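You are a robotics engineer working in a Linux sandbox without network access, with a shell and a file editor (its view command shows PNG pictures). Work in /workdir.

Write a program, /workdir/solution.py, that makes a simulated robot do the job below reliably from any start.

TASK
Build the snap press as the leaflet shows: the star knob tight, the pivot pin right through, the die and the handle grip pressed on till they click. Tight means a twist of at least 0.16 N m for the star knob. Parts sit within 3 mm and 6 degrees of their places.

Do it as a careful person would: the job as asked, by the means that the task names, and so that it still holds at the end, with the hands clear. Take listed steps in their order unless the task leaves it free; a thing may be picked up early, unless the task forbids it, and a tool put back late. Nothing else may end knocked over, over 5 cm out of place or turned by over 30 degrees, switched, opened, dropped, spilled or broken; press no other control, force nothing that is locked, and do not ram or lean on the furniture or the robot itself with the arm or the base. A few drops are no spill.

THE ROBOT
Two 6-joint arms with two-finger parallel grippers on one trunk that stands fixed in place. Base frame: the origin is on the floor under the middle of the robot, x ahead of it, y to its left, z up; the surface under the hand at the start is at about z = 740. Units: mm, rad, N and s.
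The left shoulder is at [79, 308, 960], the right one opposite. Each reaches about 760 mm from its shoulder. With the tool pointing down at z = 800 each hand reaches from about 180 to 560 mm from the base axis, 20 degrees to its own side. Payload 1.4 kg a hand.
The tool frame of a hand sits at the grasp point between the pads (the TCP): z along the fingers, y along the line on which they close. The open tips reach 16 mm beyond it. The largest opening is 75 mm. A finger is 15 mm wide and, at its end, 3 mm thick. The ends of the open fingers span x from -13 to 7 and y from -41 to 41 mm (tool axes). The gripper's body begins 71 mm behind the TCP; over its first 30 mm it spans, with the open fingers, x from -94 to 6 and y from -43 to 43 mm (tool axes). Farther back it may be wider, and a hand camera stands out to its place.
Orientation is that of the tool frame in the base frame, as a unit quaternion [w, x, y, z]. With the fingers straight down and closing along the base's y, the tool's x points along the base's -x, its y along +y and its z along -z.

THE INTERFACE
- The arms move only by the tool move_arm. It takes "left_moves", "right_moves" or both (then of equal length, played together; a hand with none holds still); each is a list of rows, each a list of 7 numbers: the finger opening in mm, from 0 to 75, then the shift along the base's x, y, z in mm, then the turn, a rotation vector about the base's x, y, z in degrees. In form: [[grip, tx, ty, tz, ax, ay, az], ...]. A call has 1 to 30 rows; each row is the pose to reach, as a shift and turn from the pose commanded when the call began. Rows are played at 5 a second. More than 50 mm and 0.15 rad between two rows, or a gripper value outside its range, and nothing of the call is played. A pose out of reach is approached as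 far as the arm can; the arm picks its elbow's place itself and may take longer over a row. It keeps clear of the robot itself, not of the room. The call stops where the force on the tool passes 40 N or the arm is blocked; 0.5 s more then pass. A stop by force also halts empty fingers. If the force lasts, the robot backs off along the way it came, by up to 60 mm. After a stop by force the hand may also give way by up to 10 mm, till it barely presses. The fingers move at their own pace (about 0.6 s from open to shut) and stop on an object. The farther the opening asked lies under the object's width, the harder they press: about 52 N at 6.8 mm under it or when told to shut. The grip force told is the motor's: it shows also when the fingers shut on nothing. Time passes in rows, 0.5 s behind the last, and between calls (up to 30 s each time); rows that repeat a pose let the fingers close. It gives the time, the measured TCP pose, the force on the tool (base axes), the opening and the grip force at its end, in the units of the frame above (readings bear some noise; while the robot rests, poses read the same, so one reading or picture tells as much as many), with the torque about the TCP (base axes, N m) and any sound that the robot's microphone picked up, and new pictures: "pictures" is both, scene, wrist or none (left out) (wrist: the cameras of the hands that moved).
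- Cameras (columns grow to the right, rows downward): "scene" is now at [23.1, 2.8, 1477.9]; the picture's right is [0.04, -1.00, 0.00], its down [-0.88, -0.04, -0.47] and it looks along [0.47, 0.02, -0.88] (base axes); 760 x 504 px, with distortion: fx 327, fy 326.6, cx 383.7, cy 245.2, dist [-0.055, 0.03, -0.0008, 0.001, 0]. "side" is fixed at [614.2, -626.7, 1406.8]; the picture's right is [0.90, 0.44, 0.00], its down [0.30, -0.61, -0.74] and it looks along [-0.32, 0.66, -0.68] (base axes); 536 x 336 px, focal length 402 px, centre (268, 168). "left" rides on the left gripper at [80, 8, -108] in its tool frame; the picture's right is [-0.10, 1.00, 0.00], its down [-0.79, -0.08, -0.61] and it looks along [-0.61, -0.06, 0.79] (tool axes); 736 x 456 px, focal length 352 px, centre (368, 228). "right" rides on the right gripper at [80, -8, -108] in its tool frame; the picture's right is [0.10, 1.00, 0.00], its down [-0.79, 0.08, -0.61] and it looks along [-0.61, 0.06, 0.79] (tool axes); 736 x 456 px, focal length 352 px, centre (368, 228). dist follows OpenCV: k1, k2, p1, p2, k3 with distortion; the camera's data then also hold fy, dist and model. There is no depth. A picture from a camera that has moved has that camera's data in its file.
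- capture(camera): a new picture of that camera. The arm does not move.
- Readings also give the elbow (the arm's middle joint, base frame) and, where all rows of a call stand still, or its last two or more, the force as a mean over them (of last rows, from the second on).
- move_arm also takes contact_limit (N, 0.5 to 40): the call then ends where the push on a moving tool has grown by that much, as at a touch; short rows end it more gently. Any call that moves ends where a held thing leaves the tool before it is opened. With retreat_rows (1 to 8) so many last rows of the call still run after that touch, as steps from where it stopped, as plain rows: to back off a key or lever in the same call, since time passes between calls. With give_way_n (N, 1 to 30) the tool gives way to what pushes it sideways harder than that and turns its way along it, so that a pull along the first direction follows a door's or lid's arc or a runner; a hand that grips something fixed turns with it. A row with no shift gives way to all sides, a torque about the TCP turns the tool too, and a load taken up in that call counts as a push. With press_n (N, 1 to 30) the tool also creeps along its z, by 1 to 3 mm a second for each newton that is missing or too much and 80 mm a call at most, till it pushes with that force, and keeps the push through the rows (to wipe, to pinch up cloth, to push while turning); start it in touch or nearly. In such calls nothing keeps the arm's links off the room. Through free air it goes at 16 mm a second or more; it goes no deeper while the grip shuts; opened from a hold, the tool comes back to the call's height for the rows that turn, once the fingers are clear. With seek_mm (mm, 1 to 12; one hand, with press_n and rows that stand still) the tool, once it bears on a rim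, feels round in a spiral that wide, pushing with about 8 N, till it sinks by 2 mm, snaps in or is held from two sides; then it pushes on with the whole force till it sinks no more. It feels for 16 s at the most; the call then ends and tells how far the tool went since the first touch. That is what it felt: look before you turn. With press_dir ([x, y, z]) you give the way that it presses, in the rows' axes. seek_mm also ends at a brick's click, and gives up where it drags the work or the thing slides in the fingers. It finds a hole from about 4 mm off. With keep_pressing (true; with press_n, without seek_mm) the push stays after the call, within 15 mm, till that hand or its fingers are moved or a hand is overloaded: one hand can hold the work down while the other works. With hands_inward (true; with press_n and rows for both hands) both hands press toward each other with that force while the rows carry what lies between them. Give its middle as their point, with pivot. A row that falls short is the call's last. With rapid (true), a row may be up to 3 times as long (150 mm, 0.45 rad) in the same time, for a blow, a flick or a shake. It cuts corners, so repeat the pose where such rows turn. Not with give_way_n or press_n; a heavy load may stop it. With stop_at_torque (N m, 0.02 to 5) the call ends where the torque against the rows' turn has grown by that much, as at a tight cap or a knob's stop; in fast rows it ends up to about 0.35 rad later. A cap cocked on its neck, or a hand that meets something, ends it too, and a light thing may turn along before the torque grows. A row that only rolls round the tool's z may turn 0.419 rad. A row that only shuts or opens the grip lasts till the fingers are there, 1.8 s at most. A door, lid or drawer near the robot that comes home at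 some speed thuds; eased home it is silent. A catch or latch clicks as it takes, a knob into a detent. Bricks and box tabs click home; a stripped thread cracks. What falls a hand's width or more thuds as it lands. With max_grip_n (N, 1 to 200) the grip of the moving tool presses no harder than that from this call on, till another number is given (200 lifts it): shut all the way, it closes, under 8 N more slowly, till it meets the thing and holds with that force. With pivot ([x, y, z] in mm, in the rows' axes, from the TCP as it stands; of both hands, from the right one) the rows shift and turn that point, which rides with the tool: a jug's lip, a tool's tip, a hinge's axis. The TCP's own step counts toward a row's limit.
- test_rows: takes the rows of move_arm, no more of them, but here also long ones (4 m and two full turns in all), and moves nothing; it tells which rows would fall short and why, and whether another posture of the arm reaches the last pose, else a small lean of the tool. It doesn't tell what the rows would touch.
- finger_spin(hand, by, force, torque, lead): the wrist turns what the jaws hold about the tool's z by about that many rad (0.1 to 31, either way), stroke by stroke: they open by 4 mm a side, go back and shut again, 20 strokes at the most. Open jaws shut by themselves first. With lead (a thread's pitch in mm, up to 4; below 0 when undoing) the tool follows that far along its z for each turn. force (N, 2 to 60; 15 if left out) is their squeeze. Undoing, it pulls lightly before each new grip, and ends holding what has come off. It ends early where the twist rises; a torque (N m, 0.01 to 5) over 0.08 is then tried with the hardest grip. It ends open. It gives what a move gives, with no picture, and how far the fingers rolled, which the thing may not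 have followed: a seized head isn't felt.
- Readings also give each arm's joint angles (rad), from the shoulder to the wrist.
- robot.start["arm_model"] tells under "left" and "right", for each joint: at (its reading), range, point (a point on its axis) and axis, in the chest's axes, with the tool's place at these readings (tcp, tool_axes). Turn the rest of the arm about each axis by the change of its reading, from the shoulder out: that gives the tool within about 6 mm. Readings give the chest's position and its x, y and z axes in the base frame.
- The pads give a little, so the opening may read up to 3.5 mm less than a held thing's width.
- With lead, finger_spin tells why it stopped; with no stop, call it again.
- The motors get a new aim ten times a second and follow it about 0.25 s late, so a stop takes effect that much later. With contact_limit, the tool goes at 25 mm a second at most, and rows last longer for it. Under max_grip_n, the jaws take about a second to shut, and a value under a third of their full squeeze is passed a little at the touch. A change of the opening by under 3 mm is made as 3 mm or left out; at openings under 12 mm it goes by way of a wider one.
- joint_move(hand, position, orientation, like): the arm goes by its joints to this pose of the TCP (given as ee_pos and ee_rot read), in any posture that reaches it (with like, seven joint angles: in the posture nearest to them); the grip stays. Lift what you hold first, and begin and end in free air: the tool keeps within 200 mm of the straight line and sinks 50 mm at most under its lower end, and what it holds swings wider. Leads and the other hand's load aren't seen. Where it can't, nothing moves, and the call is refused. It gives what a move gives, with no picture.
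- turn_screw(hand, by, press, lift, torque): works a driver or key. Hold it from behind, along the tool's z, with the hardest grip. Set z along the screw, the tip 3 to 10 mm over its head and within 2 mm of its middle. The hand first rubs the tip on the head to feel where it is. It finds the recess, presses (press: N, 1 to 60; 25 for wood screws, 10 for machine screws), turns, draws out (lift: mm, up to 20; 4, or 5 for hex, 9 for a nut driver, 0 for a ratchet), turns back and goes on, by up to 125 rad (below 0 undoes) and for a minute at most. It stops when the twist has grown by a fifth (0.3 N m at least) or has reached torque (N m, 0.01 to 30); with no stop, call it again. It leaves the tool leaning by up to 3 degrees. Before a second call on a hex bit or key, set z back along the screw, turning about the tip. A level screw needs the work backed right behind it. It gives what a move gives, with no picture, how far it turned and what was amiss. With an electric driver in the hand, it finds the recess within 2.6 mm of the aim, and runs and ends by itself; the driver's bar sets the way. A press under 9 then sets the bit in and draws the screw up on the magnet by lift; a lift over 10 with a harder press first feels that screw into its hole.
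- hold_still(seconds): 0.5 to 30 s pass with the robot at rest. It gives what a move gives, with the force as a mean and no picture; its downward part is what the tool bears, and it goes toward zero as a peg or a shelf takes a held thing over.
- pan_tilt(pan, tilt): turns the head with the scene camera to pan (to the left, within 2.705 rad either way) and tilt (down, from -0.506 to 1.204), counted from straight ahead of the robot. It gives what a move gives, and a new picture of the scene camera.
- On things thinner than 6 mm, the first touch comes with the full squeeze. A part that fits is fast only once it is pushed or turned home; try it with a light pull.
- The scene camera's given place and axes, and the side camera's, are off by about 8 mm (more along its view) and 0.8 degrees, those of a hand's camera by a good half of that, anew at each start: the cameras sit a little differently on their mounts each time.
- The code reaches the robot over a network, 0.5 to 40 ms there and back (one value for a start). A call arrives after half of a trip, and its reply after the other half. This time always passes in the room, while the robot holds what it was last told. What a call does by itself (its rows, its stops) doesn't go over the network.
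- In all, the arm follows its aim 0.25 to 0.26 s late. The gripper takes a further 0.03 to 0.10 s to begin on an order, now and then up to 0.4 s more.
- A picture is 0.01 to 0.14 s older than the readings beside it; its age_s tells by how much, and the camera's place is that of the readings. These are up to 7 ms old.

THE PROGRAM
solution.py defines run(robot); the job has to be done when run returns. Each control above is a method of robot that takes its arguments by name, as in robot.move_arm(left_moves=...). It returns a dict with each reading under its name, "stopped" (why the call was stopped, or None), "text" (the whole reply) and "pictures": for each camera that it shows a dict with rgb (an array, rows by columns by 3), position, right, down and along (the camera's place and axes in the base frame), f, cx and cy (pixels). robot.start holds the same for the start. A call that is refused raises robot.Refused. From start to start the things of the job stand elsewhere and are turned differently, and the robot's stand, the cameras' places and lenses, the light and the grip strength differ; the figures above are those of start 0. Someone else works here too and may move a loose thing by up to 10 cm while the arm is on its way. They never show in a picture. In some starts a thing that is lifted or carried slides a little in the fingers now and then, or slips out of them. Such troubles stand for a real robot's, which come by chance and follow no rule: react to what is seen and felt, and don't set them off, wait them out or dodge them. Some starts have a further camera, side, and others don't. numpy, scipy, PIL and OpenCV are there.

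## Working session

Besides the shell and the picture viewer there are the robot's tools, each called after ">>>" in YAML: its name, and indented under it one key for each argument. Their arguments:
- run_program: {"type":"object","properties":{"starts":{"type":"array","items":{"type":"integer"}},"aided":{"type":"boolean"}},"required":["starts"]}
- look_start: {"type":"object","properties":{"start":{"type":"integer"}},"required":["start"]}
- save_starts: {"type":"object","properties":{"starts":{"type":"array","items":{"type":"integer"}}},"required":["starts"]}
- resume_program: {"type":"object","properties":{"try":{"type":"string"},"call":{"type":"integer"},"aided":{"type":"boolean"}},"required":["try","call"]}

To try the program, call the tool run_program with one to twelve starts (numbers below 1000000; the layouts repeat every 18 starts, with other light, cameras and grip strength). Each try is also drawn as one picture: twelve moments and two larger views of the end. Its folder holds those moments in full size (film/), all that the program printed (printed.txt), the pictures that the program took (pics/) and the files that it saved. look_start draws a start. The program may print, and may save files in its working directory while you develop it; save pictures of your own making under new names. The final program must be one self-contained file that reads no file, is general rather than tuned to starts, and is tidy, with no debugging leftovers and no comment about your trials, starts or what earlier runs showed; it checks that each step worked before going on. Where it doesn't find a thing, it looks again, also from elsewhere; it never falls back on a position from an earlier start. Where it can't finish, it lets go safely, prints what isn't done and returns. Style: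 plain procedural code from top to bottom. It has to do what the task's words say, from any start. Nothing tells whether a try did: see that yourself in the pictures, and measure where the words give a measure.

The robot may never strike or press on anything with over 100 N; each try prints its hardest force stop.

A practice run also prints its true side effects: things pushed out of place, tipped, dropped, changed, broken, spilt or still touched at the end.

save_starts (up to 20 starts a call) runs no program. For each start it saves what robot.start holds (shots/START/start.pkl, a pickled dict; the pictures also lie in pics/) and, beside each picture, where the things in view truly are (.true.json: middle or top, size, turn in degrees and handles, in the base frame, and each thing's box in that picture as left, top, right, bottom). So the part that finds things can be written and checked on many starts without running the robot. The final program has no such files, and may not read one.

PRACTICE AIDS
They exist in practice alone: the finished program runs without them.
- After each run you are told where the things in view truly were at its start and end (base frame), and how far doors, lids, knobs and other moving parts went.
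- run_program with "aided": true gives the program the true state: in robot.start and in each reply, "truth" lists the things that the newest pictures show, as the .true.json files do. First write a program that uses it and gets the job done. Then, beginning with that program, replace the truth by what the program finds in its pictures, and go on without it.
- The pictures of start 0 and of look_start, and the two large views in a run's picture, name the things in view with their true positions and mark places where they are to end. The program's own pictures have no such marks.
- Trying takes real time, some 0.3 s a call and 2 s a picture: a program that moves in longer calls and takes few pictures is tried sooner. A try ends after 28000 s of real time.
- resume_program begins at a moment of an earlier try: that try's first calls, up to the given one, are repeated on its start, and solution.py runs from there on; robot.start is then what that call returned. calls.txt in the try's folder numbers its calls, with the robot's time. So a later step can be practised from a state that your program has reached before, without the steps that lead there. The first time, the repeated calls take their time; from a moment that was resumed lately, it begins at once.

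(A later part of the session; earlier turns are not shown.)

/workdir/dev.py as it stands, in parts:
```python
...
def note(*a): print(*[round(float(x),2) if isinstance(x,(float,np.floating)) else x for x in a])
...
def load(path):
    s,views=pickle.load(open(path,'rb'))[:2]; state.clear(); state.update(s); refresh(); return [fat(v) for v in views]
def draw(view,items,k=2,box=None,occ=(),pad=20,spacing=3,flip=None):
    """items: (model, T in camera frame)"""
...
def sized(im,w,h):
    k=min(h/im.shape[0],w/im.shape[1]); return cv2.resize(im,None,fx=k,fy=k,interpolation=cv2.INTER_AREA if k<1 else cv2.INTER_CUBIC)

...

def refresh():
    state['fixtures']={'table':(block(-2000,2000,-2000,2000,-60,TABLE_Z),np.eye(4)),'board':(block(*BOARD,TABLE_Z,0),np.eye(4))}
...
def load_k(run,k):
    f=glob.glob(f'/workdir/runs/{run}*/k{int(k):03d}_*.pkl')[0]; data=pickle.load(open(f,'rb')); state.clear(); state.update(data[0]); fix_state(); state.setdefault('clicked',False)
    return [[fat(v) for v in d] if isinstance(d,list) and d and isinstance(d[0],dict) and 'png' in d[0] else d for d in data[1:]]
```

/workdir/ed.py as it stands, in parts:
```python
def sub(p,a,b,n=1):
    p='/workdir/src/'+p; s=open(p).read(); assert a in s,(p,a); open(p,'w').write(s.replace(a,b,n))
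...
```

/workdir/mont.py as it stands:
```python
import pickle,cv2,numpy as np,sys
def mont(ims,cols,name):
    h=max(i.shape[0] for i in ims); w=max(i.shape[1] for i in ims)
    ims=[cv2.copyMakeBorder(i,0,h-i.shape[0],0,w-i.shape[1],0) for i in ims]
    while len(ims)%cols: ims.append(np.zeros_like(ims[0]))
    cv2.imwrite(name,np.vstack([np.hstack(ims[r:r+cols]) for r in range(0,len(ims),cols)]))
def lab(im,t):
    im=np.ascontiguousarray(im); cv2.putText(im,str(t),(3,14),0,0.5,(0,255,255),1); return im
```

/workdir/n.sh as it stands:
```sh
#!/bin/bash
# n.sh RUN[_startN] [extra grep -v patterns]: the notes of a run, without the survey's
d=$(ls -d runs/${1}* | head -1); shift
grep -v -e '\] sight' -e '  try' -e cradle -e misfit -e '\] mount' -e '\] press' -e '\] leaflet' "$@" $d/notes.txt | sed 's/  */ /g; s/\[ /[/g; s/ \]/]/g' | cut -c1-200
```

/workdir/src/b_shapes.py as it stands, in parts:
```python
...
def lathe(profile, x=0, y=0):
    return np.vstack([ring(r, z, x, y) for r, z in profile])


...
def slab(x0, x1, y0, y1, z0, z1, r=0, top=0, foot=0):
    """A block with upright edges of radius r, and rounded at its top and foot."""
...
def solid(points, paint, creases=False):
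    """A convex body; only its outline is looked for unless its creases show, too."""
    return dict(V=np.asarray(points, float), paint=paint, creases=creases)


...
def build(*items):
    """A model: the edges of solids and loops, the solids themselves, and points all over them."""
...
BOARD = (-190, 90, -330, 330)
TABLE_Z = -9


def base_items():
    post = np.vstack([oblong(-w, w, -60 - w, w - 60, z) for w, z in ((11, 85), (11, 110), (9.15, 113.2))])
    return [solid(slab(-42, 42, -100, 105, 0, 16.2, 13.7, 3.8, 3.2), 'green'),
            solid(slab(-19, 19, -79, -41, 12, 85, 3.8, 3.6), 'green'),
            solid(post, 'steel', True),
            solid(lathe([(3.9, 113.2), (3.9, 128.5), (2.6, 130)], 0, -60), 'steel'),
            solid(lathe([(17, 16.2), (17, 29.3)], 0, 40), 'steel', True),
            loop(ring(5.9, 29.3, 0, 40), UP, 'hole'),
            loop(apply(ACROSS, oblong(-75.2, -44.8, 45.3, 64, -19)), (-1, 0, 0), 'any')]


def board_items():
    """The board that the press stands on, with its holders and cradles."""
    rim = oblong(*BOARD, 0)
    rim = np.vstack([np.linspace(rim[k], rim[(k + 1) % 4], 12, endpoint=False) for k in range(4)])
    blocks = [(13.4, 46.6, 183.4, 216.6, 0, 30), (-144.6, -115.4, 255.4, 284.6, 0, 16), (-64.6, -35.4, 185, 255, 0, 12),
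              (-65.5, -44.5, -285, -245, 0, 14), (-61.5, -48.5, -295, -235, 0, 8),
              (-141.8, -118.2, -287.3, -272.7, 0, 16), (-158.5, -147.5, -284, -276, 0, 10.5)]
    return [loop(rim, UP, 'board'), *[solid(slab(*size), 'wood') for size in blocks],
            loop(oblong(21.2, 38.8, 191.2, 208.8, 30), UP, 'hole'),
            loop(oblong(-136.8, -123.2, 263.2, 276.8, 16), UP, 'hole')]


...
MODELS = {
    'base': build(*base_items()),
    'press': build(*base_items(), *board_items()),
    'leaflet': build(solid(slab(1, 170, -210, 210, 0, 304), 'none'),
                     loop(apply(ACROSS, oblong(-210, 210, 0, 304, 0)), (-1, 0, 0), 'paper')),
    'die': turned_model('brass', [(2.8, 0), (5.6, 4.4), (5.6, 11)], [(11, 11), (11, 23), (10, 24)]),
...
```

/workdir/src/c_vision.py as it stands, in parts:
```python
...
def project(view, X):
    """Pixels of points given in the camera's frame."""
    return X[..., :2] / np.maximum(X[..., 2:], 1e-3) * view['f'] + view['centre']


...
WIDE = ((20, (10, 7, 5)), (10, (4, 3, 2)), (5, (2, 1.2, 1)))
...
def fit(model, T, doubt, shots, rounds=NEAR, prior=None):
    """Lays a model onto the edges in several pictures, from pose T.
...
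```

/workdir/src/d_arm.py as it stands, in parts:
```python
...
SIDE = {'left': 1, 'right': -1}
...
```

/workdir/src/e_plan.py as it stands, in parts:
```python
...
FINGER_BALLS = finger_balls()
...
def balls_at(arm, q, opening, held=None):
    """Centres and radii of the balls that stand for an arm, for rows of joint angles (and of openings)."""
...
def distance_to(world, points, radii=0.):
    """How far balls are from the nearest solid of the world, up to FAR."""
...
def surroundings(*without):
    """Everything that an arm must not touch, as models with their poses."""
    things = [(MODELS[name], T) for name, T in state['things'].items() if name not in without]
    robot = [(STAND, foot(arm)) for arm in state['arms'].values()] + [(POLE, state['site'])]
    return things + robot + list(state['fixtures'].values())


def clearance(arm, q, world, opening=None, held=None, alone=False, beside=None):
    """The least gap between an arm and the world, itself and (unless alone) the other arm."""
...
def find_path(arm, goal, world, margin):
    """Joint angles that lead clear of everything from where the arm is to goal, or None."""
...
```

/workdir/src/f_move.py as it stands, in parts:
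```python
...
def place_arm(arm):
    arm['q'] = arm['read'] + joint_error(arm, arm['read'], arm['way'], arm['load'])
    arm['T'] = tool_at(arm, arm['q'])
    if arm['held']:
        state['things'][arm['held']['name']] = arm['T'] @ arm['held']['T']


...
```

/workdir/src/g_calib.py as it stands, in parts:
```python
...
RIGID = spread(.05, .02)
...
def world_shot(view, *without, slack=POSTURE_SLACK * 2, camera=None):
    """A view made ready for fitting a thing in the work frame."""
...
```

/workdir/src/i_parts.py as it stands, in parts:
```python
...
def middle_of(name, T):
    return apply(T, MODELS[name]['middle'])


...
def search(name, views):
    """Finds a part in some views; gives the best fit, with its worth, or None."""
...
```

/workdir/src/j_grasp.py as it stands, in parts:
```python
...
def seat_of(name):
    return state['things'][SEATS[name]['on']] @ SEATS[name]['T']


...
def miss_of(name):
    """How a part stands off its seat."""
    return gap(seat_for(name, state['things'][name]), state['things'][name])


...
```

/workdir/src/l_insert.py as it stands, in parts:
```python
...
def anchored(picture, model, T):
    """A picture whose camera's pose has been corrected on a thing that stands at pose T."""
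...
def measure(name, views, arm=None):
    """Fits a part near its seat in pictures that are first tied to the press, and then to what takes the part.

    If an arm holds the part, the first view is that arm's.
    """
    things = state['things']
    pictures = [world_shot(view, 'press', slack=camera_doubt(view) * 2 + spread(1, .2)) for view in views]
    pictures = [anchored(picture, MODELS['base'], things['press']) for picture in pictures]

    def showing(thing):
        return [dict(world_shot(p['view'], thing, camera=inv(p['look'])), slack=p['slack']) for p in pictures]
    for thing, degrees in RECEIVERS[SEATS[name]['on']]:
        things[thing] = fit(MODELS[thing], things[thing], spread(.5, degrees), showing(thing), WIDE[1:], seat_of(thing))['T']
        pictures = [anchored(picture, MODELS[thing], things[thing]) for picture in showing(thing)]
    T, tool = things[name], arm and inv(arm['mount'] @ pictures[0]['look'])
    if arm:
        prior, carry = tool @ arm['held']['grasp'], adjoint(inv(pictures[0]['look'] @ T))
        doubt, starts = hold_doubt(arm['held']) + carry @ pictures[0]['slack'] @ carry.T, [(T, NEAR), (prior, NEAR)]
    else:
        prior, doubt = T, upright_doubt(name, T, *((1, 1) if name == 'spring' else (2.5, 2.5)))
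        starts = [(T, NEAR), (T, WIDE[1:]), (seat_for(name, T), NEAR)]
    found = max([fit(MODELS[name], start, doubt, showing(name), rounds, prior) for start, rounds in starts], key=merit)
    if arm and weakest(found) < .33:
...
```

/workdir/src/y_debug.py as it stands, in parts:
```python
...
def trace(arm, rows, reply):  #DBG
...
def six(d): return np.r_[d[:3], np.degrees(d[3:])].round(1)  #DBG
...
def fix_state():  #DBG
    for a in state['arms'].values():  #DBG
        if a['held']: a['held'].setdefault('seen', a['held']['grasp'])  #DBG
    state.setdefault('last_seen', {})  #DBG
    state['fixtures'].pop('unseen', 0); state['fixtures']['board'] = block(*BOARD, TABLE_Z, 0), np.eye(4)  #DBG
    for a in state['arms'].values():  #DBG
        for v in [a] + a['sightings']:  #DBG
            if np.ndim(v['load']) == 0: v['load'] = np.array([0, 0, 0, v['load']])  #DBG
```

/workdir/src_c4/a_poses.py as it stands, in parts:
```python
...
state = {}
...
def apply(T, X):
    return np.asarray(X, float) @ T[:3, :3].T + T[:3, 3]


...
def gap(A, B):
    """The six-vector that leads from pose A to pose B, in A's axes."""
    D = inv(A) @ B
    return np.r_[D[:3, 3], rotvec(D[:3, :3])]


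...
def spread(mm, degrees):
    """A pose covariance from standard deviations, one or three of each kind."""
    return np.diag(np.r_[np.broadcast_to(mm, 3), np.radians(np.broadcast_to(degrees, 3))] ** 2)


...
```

View /workdir/v/c.png

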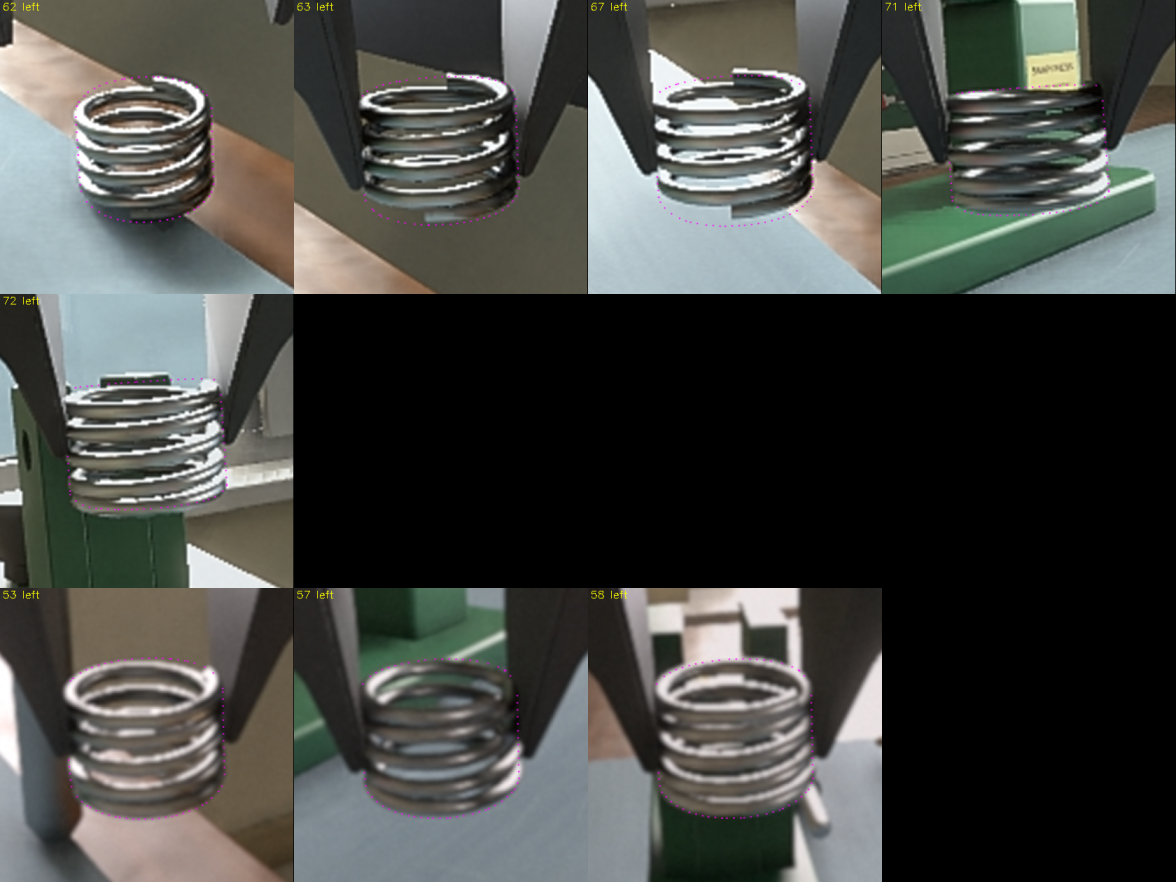

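```bash
cd /workdir && ./n.sh 039_start93 -e anchor -e ' feed' | grep -B4 -A3 'no free way' | cut -c1-150; ./n.sh 039_start92 -e anchor -e ' feed' | grep -B3 -A3 'no free way' | cut -c1-150; python3 - <<'EOF'
from dev import *
for run,k in(('039_start93',49),('039_start92',158),('039_start91',154)):
    load_k(run,k)
    for h,a in state['arms'].items():
        print(run,h,a['q'].round(2),a['T'][:3,3].round(0),'gap world',clearance(a,a['q'],surroundings(),alone=True).round(1),'with other',clearance(a,a['q'],surroundings()).round(1), a['opening'])
        q = np.array([.75 * SIDE[h], -.2, .25, -.25, 0, 0])
        print('   park paths', [ (lambda p: p and len(p))(find_path(a,q,surroundings(),m)) for m in (15,15,15,7.5,7.5,7.5)])
EOF
```

```text
[230 70] hold knob k046@317 w 30.7 score 0.47 48 [0.6 -0.2 -0. 0.3 1.5 -0.2] F [0. 0.1 -0.6]
[230 70] measure knob k047@318 0.58 [53, 91] [0.46 0.68] by [-1.9 -0.8 -0.1 0.6 0.9 -0.4] seat [-1.2 -0.9 8.9 -0. 0.6 0.] sd [0.76 0.39 0.75]
[233 71] measure knob k048@323 0.64 [64, 102] [0.49 0.75] by [1.2 0.6 0.7 -0.5 0.1 -3.9] seat [-0.4 -0.8 9.8 -0.6 0.6 0.] sd [0.84 0.55 0.68]
[233 71] strokes right [19.08 -50.92] 10.0
[233 74] SETBACK no free way for the left arm k049@323
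[240 75] stroke 7.5 0.05 33.3 [-1.8 0.1 0.5 0.2 -0. 0.7]
[245 75] stroke 7.26 0.06 31.6 [-1.6 0.2 1.7 0.2 0.1 0.4]
[250 75] stroke 7.01 0.05 33.6 [-1.1 -0.6 -0. 0. -0.1 0.3]
[921 141] measure pin k156@1147 0.55 [52, 38] [0.67 0.44] by [-2.4 0.7 -1.1 0.4 3. -0.5] seat [0.5 -1.8 0.7 -2.1 -1.2 -0.] sd [1.01 0.91 0.31]
[921 141] DONE pin k157@1147 [-1.8 0.4 0.7 -0. 2.4 -0.] False
[921 143] plan grip left direct score 0.54 start 1.0 goal 0.67 sure 0.8 w 23.0 lean 30.49 best [1. 0.] [1. 1.]
[921 146] SETBACK no free way for the right arm k158@1147
[926 147] last look grip k159@1153 0.76 88 [-0.31 -0.38 0.4]
[934 147] at grasp [-0. 0.3 0.7 -0.1 0. 0.1] [-0.2 -0.1 -0.1] 21.7
[935 147] hold grip k160@1163 w 21.3 score 0.76 118 [-1. 0.1 -0.8 -0.3 -3.8 -0.3] F [0.1 0.7 -1.2]
039_start93 left [-1.03  0.92  0.42 -3.05  1.03 -0.12] [-52. -59. 127.] gap world [5.2] with other [5.2] 47.0
   park paths [None, None, None, None, None, None]
039_start93 right [ 0.51  0.49 -0.24 -0.75  0.37  1.73] [ 23. -25. 237.] gap world [40.] with other [40.] 12.0
   park paths [2, 2, 2, 2, 2, 2]
039_start92 left [-0.55  0.22  0.4  -1.56  0.44  1.17] [ 24. -28. 226.] gap world [40.] with other [40.] 12.0
   park paths [2, 2, 2, 2, 2, 2]
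039_start92 right [ 1.15  1.23 -0.45 -1.76 -1.17  0.77] [-56.  44.  79.] gap world [21.] with other [21.] 12.0
   park paths [None, None, None, None, None, None]
039_start91 left [-1.14  0.61  0.72 -2.4   1.13 -0.34] [-55.  22. 105.] gap world [16.8] with other [16.8] 12.0
   park paths [None, None, None, None, None, None]
039_start91 right [ 0.66  0.45  0.23 -1.81  0.19 -1.18] [  5. 106. 229.] gap world [40.] with other [26.1] 12.0
   park paths [3, 3, 3, 3, 3, 3]
```

```bash
cd /workdir && python3 - <<'EOF'
from dev import *
ims=[]
for run,k in(('039_start93',119),('039_start91',119),('039_start91',132),('039_start90',164)):
    try: v=load_k(run,k)[0][0]
    except Exception as e: print(run,k,e); continue
    p=world_shot(v,'press')
    c=project(v,apply(p['look'],(-50,220,10))); r=110
    ims.append(sized(draw(v,[(MODELS['press'],p['look'])],k=4,box=(max(c[0]-r,0),max(c[1]-r,0),c[0]+r,c[1]+r),occ=p['others']),520,520))
mont(ims,3,'v/a.png')
import pickle
load_k('039_start93',120)
tr=[];f=open('runs/039_start93/trace.pkl','rb')
try:
    while 1: tr.append(pickle.load(f))
except EOFError: pass
a=state['arms']['left']
for t in tr:
    if t[0] in(698,718,740):
        a['read']=t[3]; place_arm(a); c,r=balls_at(a,a['q'],23)
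        n=len(FINGER_BALLS)*2
        print(t[0],t[6],'gap to press',distance_to([(MODELS['press'],np.eye(4))],c[:,:n],r[:n]).min().round(1),'lowest',(c[0,:n,2]-r[:n]).min().round(1),a['T'][:3,3].round(1),a['T'][:3,:3].round(2).tolist())
EOF
```

```text
698 29.9 gap to press 1.8 lowest 8.7 [-49.8 267.1  24.2] [[0.01, 1.0, -0.0], [0.93, -0.01, -0.38], [-0.38, 0.0, -0.93]]
718 29.9 gap to press 0.7 lowest 8.4 [-49.7 266.   23.9] [[0.01, 1.0, 0.0], [0.92, -0.01, -0.38], [-0.38, 0.0, -0.92]]
740 21.5 gap to press 2.8 lowest 10.2 [-49.4 267.3  25.7] [[0.0, 1.0, -0.0], [0.93, -0.0, -0.38], [-0.38, 0.0, -0.93]]
```

View /workdir/v/a.png

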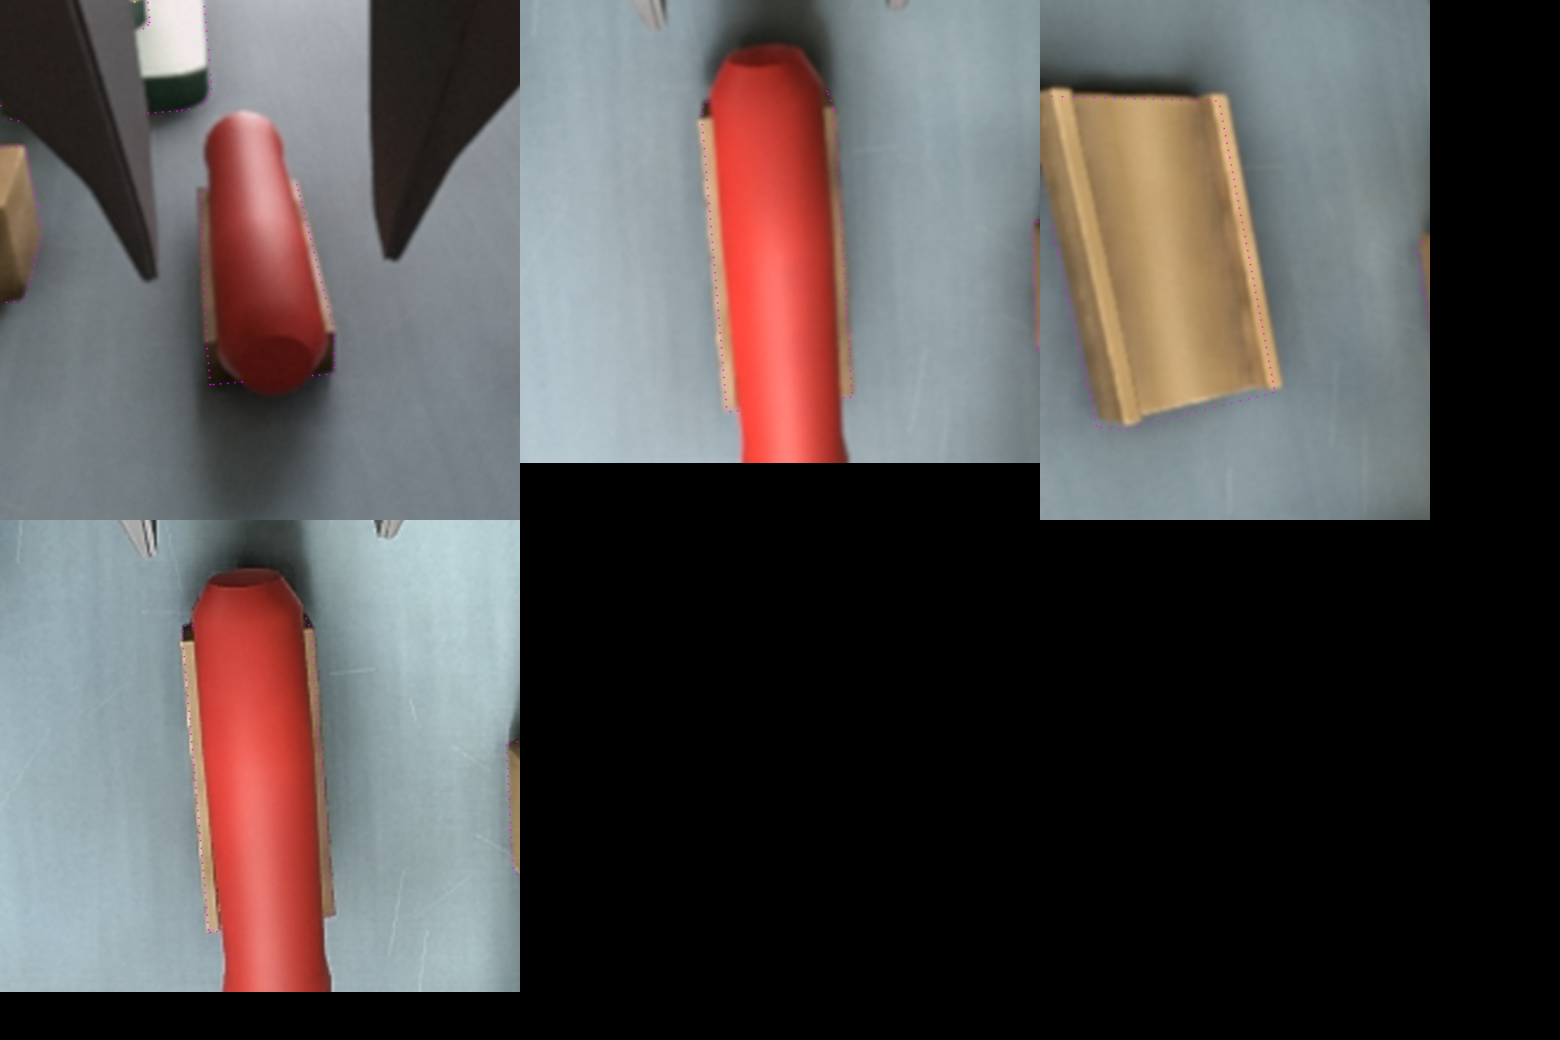

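```bash
cd /workdir && cat > t29.py <<'EOF'
from dev import *
import sys,re
for run in sys.argv[1:]:
    d=glob.glob('runs/'+run+'*')[0]; L=[m for l in open(d+'/notes.txt') for m in [re.search(r'\] measure (grip|pin) k(\d+)',l)] if m]
    for m in L[-3:]:
        data=load_k(run,m.group(2)); t=state['things']
        g=data[2] if m.group(1)=='grip' else t['grip']
        print(run,m.group(1),m.group(2),'grip mid',middle_of('grip',g).round(1),'yaw',np.degrees(-np.arctan2(g[0,2],g[1,2])).round(1),'lever mid',middle_of('lever',t['lever']).round(1),'yaw',six(gap(np.eye(4),t['lever']))[5],'head yaw',six(miss_of('head'))[5])
EOF
python3 t29.py 039_start90 039_start92 039_start93 033_start43 033_start58; grep -n "'press'" src/*.py | cut -c1-170
```

```text
039_start90 grip 176 grip mid [  4.4 127.  156.4] yaw -0.2 lever mid [  2.8  54.3 157.2] yaw -1.5 head yaw -1.4
039_start90 grip 177 grip mid [  4.6 125.8 156.6] yaw 0.2 lever mid [  2.7  55.3 158. ] yaw -1.2 head yaw -1.2
039_start90 pin 179 grip mid [  4.6 125.8 156.6] yaw 0.2 lever mid [  2.7  55.3 158. ] yaw -1.2 head yaw -0.6
039_start92 grip 171 grip mid [ -1.8 128.3 156.3] yaw 1.5 lever mid [ -0.4  55.7 157.1] yaw 0.6 head yaw -0.1
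039_start92 grip 172 grip mid [ -2.8 126.8 156.4] yaw 1.3 lever mid [  0.1  55.5 157.8] yaw -0.0 head yaw -0.0
039_start92 pin 174 grip mid [ -2.8 126.8 156.4] yaw 1.3 lever mid [  0.1  55.5 157.8] yaw -0.0 head yaw -0.0
039_start93 grip 137 grip mid [  3.3 128.2 156. ] yaw -0.6 lever mid [  2.6  55.1 156.5] yaw -1.2 head yaw -1.1
039_start93 grip 138 grip mid [  2.5 129.  156.6] yaw -1.1 lever mid [  1.   55.6 157.6] yaw -0.1 head yaw -0.7
039_start93 pin 140 grip mid [  2.5 129.  156.6] yaw -1.1 lever mid [  1.   55.6 157.6] yaw -0.1 head yaw -1.0
033_start43 grip 172 grip mid [  2.3 125.5 158. ] yaw 0.7 lever mid [  1.9  55.  158.3] yaw -0.8 head yaw -0.8
033_start43 grip 173 grip mid [  3.  124.8 157.3] yaw -0.6 lever mid [ -3.6  55.6 157.7] yaw 1.9 head yaw 1.9
033_start43 pin 175 grip mid [  3.  124.8 157.3] yaw -0.6 lever mid [ -3.6  55.6 157.7] yaw 1.9 head yaw -0.8
033_start58 grip 144 grip mid [  8.6 127.5 155.3] yaw -2.5 lever mid [  3.5  55.3 155.4] yaw -3.7 head yaw 0.0
033_start58 grip 145 grip mid [ -0.5 127.9 156.1] yaw 2.4 lever mid [  2.2  55.6 157.4] yaw -1.0 head yaw -1.0
033_start58 pin 147 grip mid [ -0.5 127.9 156.1] yaw 2.4 lever mid [  2.2  55.6 157.4] yaw -1.0 head yaw -1.1
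src/b_shapes.py:179:    'press': build(*base_items(), *board_items()),
src/g_calib.py:78:    picture, doubt = world_shot(view, 'press', slack=RIGID), camera_doubt(view)
src/g_calib.py:88:    tries = [fit(MODELS['press'], T, doubt, [picture], rounds[:2], np.eye(4)) for T in starts]
src/g_calib.py:89:    found = fit(MODELS['press'], max(tries, key=merit)['T'], doubt, [picture], FINE, np.eye(4))
src/h_find.py:87:    picture, model, guesses = shot(view, view['camera'], RIGID), MODELS['press'], []
src/h_find.py:99:    note('press', np.array([g[0] for g in guesses[:5]]), np.array([t['score'] for t in tries]), found['count'])  #DBG
src/h_find.py:114:            state['things']['press'] = np.eye(4)
src/h_find.py:161:    shows, press = worth(CELLS), worth(MODELS['press']['skin']).mean(1)
src/j_grasp.py:20:    'die': dict(on='press', T=shift(0, 40, 18.3), entry=11, short=3, within=6.5, aside=4, push=4),
src/j_grasp.py:21:    'head': dict(on='press', T=shift(0, -60, 85), entry=28, short=0, within=3.5, aside=4, push=4),
src/j_grasp.py:22:    'knob': dict(on='press', T=shift(0, -60, 115), entry=15, short=7.5, within=10.5, aside=4, push=3),
src/l_insert.py:8:RECEIVERS = {'press': [], 'head': [('head', (.5, .5, 1.5))], 'lever': [('head', (.5, .5, 1.5)), ('lever', (2, 1, 2.5))]}
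src/l_insert.py:48:        anchor = shown(k, SEATS[name]['on'].replace('press', 'base'), state['things'][SEATS[name]['on']])
src/l_insert.py:84:    pictures = [world_shot(view, 'press', slack=camera_doubt(view) * 2 + spread(1, .2)) for view in views]
src/l_insert.py:85:    pictures = [anchored(picture, MODELS['base'], things['press']) for picture in pictures]
```

```bash
cd /workdir && cat ed.py && cp -r src src_c8 && python3 - <<'EOF'
from ed import *
# --- base and board as two things
sub('src/b_shapes.py', """    'press': build(*base_items(), *board_items()),
""", """    'board': build(*board_items()),
    'press': build(*base_items(), *board_items()),
""")
sub('src/b_shapes.py', "(-64.6, -35.4, 185, 255, 0, 12)", "(-65, -35, 185, 255, 0, 12)")
sub('src/b_shapes.py', "TABLE_Z = -9\n", "PLATE = (-42, 42, -100, 105)\nTABLE_Z, PLATE_Z = -9, 16.2\n")
sub('src/b_shapes.py', "solid(slab(-42, 42, -100, 105, 0, 16.2, 13.7, 3.8, 3.2), 'green')", "solid(slab(*PLATE, 0, PLATE_Z, 13.7, 3.8, 3.2), 'green')")
sub('src/b_shapes.py', "lathe([(17, 16.2), (17, 29.3)], 0, 40)", "lathe([(17, PLATE_Z), (17, 29.3)], 0, 40)")
sub('src/g_calib.py', "world_shot(view, 'press', slack=RIGID)", "world_shot(view, 'base', 'board', slack=RIGID)")
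sub('src/h_find.py', """            state['things']['press'] = np.eye(4)
""", """            state['things'].update(base=np.eye(4), board=np.eye(4))
            state['gaze'] = pan, tilt, view['camera']
""")
s=open('src/j_grasp.py').read().replace("on='press'","on='base'"); open('src/j_grasp.py','w').write(s)
sub('src/l_insert.py', "RECEIVERS = {'press': []", "RECEIVERS = {'base': []")
sub('src/l_insert.py', "SEATS[name]['on'].replace('press', 'base')", "SEATS[name]['on']")
sub('src/l_insert.py', "world_shot(view, 'press', slack=camera_doubt", "world_shot(view, 'base', slack=camera_doubt")
sub('src/l_insert.py', "MODELS['base'], things['press'])", "MODELS['base'], things['base'])")
sub('src/l_insert.py', "first tied to the press, and", "first tied to the base, and")
# --- receivers only from fits that are borne out
sub('src/l_insert.py', """        things[thing] = fit(MODELS[thing], things[thing], spread(.5, degrees), showing(thing), WIDE[1:], seat_of(thing))['T']
        pictures = [anchored(picture, MODELS[thing], things[thing]) for picture in showing(thing)]
""", """        found = fit(MODELS[thing], things[thing], spread(.5, degrees), showing(thing), WIDE[1:], seat_of(thing))
        note('   receiver', thing, found['score'], found['count'], six(gap(seat_of(thing), found['T'])))  #DBG
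        if found['score'] > .35 and found['count'] > 50:
            things[thing] = found['T']
            pictures = [anchored(picture, MODELS[thing], things[thing]) for picture in showing(thing)]
""")
sub('src/y_debug.py', """    state.setdefault('last_seen', {})  #DBG
""", """    state.setdefault('last_seen', {})  #DBG
    if 'press' in state['things']: del state['things']['press']; state['things'].update(base=np.eye(4), board=np.eye(4))  #DBG
""")
EOF
grep -n "things'\]\['press\|\"press\"\|'press'" src/*.py dev.py vk.py vm.py vz.py t16.py | cut -c1-140
```

```text
def sub(p,a,b,n=1):
    p='/workdir/src/'+p; s=open(p).read(); assert a in s,(p,a); open(p,'w').write(s.replace(a,b,n))
def between(p,a,b,new):
    p='/workdir/src/'+p; s=open(p).read(); i=s.index(a); j=s.index(b,i+1) if b else len(s); open(p,'w').write(s[:i]+new+s[j:])
src/b_shapes.py:179:    'press': build(*base_items(), *board_items()),
src/g_calib.py:78:    picture, doubt = world_shot(view, 'press', slack=RIGID), camera_doubt(view)
src/g_calib.py:88:    tries = [fit(MODELS['press'], T, doubt, [picture], rounds[:2], np.eye(4)) for T in starts]
src/g_calib.py:89:    found = fit(MODELS['press'], max(tries, key=merit)['T'], doubt, [picture], FINE, np.eye(4))
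src/h_find.py:87:    picture, model, guesses = shot(view, view['camera'], RIGID), MODELS['press'], []
src/h_find.py:99:    note('press', np.array([g[0] for g in guesses[:5]]), np.array([t['score'] for t in tries]), found['count'])  #DBG
src/h_find.py:114:            state['things']['press'] = np.eye(4)
src/h_find.py:161:    shows, press = worth(CELLS), worth(MODELS['press']['skin']).mean(1)
src/j_grasp.py:20:    'die': dict(on='press', T=shift(0, 40, 18.3), entry=11, short=3, within=6.5, aside=4, push=4),
src/j_grasp.py:21:    'head': dict(on='press', T=shift(0, -60, 85), entry=28, short=0, within=3.5, aside=4, push=4),
src/j_grasp.py:22:    'knob': dict(on='press', T=shift(0, -60, 115), entry=15, short=7.5, within=10.5, aside=4, push=3),
src/l_insert.py:8:RECEIVERS = {'press': [], 'head': [('head', (.5, .5, 1.5))], 'lever': [('head', (.5, .5, 1.5)), ('lever', (2, 1, 2.5))]}
src/l_insert.py:48:        anchor = shown(k, SEATS[name]['on'].replace('press', 'base'), state['things'][SEATS[name]['on']])
src/l_insert.py:84:    pictures = [world_shot(view, 'press', slack=camera_doubt(view) * 2 + spread(1, .2)) for view in views]
src/l_insert.py:85:    pictures = [anchored(picture, MODELS['base'], things['press']) for picture in pictures]
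vk.py:15:            p0=anchored(world_shot(v,'press',slack=camera_doubt(v)*2),MODELS['base'],np.eye(4)); p=world_shot(v,name,camera=inv(p0[
vm.py:12:        items=[(MODELS[name],look@found['T'])]+[(MODELS[n.replace('press','base')],look@state['things'][n]) for n in ('head','press
vz.py:12:        items=[(MODELS[name],look@found['T'])]+[(MODELS[n.replace('press','base')],look@state['things'][n]) for n in state['things'Traceback (most recent call last):
  File "<stdin>", line 3, in <module>
  File "/workdir/ed.py", line 2, in sub
    p='/workdir/src/'+p; s=open(p).read(); assert a in s,(p,a); open(p,'w').write(s.replace(a,b,n))
                           ~~~~^^^
FileNotFoundError: [Errno 2] No such file or directory: '/workdir/src/src/b_shapes.py'
```

```bash
cd /workdir && python3 - <<'EOF'
from ed import *
sub('b_shapes.py', """    'press': build(*base_items(), *board_items()),
""", """    'board': build(*board_items()),
    'press': build(*base_items(), *board_items()),
""")
sub('b_shapes.py', "(-64.6, -35.4, 185, 255, 0, 12)", "(-65, -35, 185, 255, 0, 12)")
sub('b_shapes.py', "TABLE_Z = -9\n", "PLATE = (-42, 42, -100, 105)\nTABLE_Z, PLATE_Z = -9, 16.2\n")
sub('b_shapes.py', "solid(slab(-42, 42, -100, 105, 0, 16.2, 13.7, 3.8, 3.2), 'green')", "solid(slab(*PLATE, 0, PLATE_Z, 13.7, 3.8, 3.2), 'green')")
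sub('b_shapes.py', "lathe([(17, 16.2), (17, 29.3)], 0, 40)", "lathe([(17, PLATE_Z), (17, 29.3)], 0, 40)")
sub('g_calib.py', "world_shot(view, 'press', slack=RIGID)", "world_shot(view, 'base', 'board', slack=RIGID)")
sub('h_find.py', """            state['things']['press'] = np.eye(4)
""", """            state['things'].update(base=np.eye(4), board=np.eye(4))
            state['gaze'] = pan, tilt, view['camera']
""")
sub('j_grasp.py',"on='press'","on='base'",3)
sub('l_insert.py', "RECEIVERS = {'press': []", "RECEIVERS = {'base': []")
sub('l_insert.py', "SEATS[name]['on'].replace('press', 'base')", "SEATS[name]['on']")
sub('l_insert.py', "world_shot(view, 'press', slack=camera_doubt", "world_shot(view, 'base', slack=camera_doubt")
sub('l_insert.py', "MODELS['base'], things['press'])", "MODELS['base'], things['base'])")
sub('l_insert.py', "first tied to the press, and", "first tied to the base, and")
sub('l_insert.py', """        things[thing] = fit(MODELS[thing], things[thing], spread(.5, degrees), showing(thing), WIDE[1:], seat_of(thing))['T']
        pictures = [anchored(picture, MODELS[thing], things[thing]) for picture in showing(thing)]
""", """        found = fit(MODELS[thing], things[thing], spread(.5, degrees), showing(thing), WIDE[1:], seat_of(thing))
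        note('   receiver', thing, found['score'], found['count'], six(gap(seat_of(thing), found['T'])))  #DBG
        if found['score'] > .35 and found['count'] > 50:
            things[thing] = found['T']
            pictures = [anchored(picture, MODELS[thing], things[thing]) for picture in showing(thing)]
""")
sub('y_debug.py', """    state.setdefault('last_seen', {})  #DBG
""", """    state.setdefault('last_seen', {})  #DBG
    if 'press' in state['things']: del state['things']['press']; state['things'].update(base=np.eye(4), board=np.eye(4))  #DBG
""")
EOF
sed -i "s/world_shot(v,'press'/world_shot(v,'base'/; s/data=pickle.load(open(f,'rb')); state.clear(); state.update(data\[0\])$/data=pickle.load(open(f,'rb')); state.clear(); state.update(data[0]); fix_state()/" vk.py
sed -i "s/^def refresh():/def refresh():\n    fix_state()/" dev.py
cat > t30.py <<'EOF'
# receivers' fits over all kept measures
from dev import *
import sys,re,dev
rows=[]
for run in sys.argv[1:]:
    d=glob.glob('runs/'+run+'*')[0]
    for l in open(d+'/notes.txt'):
        m=re.search(r'\] measure (spring|ram|lever|pin|grip) k(\d+)',l)
        if not m: continue
        data=load_k(run,m.group(2)); name=m.group(1)
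        def nt(*a):
            if a[0]=='   receiver': rows.append((run,int(m.group(2)),name,a[1],round(a[2],2),a[3],a[4]))
        dev.note=nt; dev.keep=lambda *a:''
        measure(name,data[0],None)
import collections
for thing in('head','lever'):
    R=[r for r in rows if r[3]==thing]
    for lo,hi in((0,25),(25,50),(50,80),(80,130),(130,200),(200,999)):
        S=[r for r in R if lo<=r[5]<hi]
        if S: print(thing,lo,hi,len(S),'score',np.percentile([r[4] for r in S],[0,25,50]).round(2),'yaw',np.percentile([r[6][5] for r in S],[0,10,50,90,100]).round(1))
print([r for r in rows if abs(r[6][5])>1.6])
EOF
python3 t30.py 039_start90 039_start93 033_start43 033_start58 2>&1 | cut -c1-1500
```

```text
head 0 25 16 score [0.   0.   0.56] yaw [-1.4 -1.4 -0.4 -0.   0. ]
head 25 50 3 score [0.17 0.18 0.18] yaw [-0.7 -0.7 -0.7 -0.7 -0.7]
head 80 130 5 score [0.45 0.56 0.57] yaw [-1.6 -1.4 -1.  -0.8 -0.8]
head 130 200 42 score [0.37 0.56 0.61] yaw [-1.4 -1.1 -0.4 -0.   2. ]
head 200 999 106 score [0.26 0.54 0.58] yaw [-1.3 -0.9 -0.5 -0.   0.3]
lever 0 25 3 score [0. 0. 0.] yaw [0.  0.  0.  0.8 1. ]
lever 25 50 1 score [0.34 0.34 0.34] yaw [0.7 0.7 0.7 0.7 0.7]
lever 50 80 2 score [0.76 0.77 0.78] yaw [-3.8 -3.4 -2.  -0.6 -0.3]
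lever 80 130 8 score [0.61 0.64 0.68] yaw [-1.7 -1.7 -0.9  0.   0. ]
lever 130 200 8 score [0.7  0.72 0.73] yaw [-2.9 -2.2 -0.2  1.   1. ]
lever 200 999 5 score [0.68 0.72 0.76] yaw [-2.4 -1.4  0.4  0.7  0.9]
[('039_start90', 168, 'grip', 'lever', np.float64(0.64), 109, array([ 0.2,  0. , -0. , -0.1,  0. , -1.7])), ('039_start90', 170, 'grip', 'lever', np.float64(0.68), 108, array([ 0.2,  0. , -0.1, -0.1,  0. , -1.7])), ('033_start43', 173, 'grip', 'head', np.float64(0.48), 136, array([ 0. ,  0. , -0. , -0.2,  0.3,  2. ])), ('033_start58', 136, 'grip', 'lever', np.float64(0.77), 165, array([ 0.1, -0.1, -0. , -0.4,  0.1, -2.9])), ('033_start58', 138, 'grip', 'lever', np.float64(0.79), 165, array([ 0.1, -0.2, -0. , -0.5,  0.2, -1.9])), ('033_start58', 140, 'grip', 'lever', np.float64(0.81), 165, array([ 0.1, -0.2, -0. , -0.5,  0.3, -1.8])), ('033_start58', 142, 'grip', 'lever', np.float64(0.78), 282, array([ 0.2, -0.4, -0.1, -0.6, -0. , -2.4])), ('033_start58', 144, 'grip', 'lever', np.float64(0.79), 68, array([ 0.1, -0.2, -0.1, -0.9, -0.1, -3.8]))]
```

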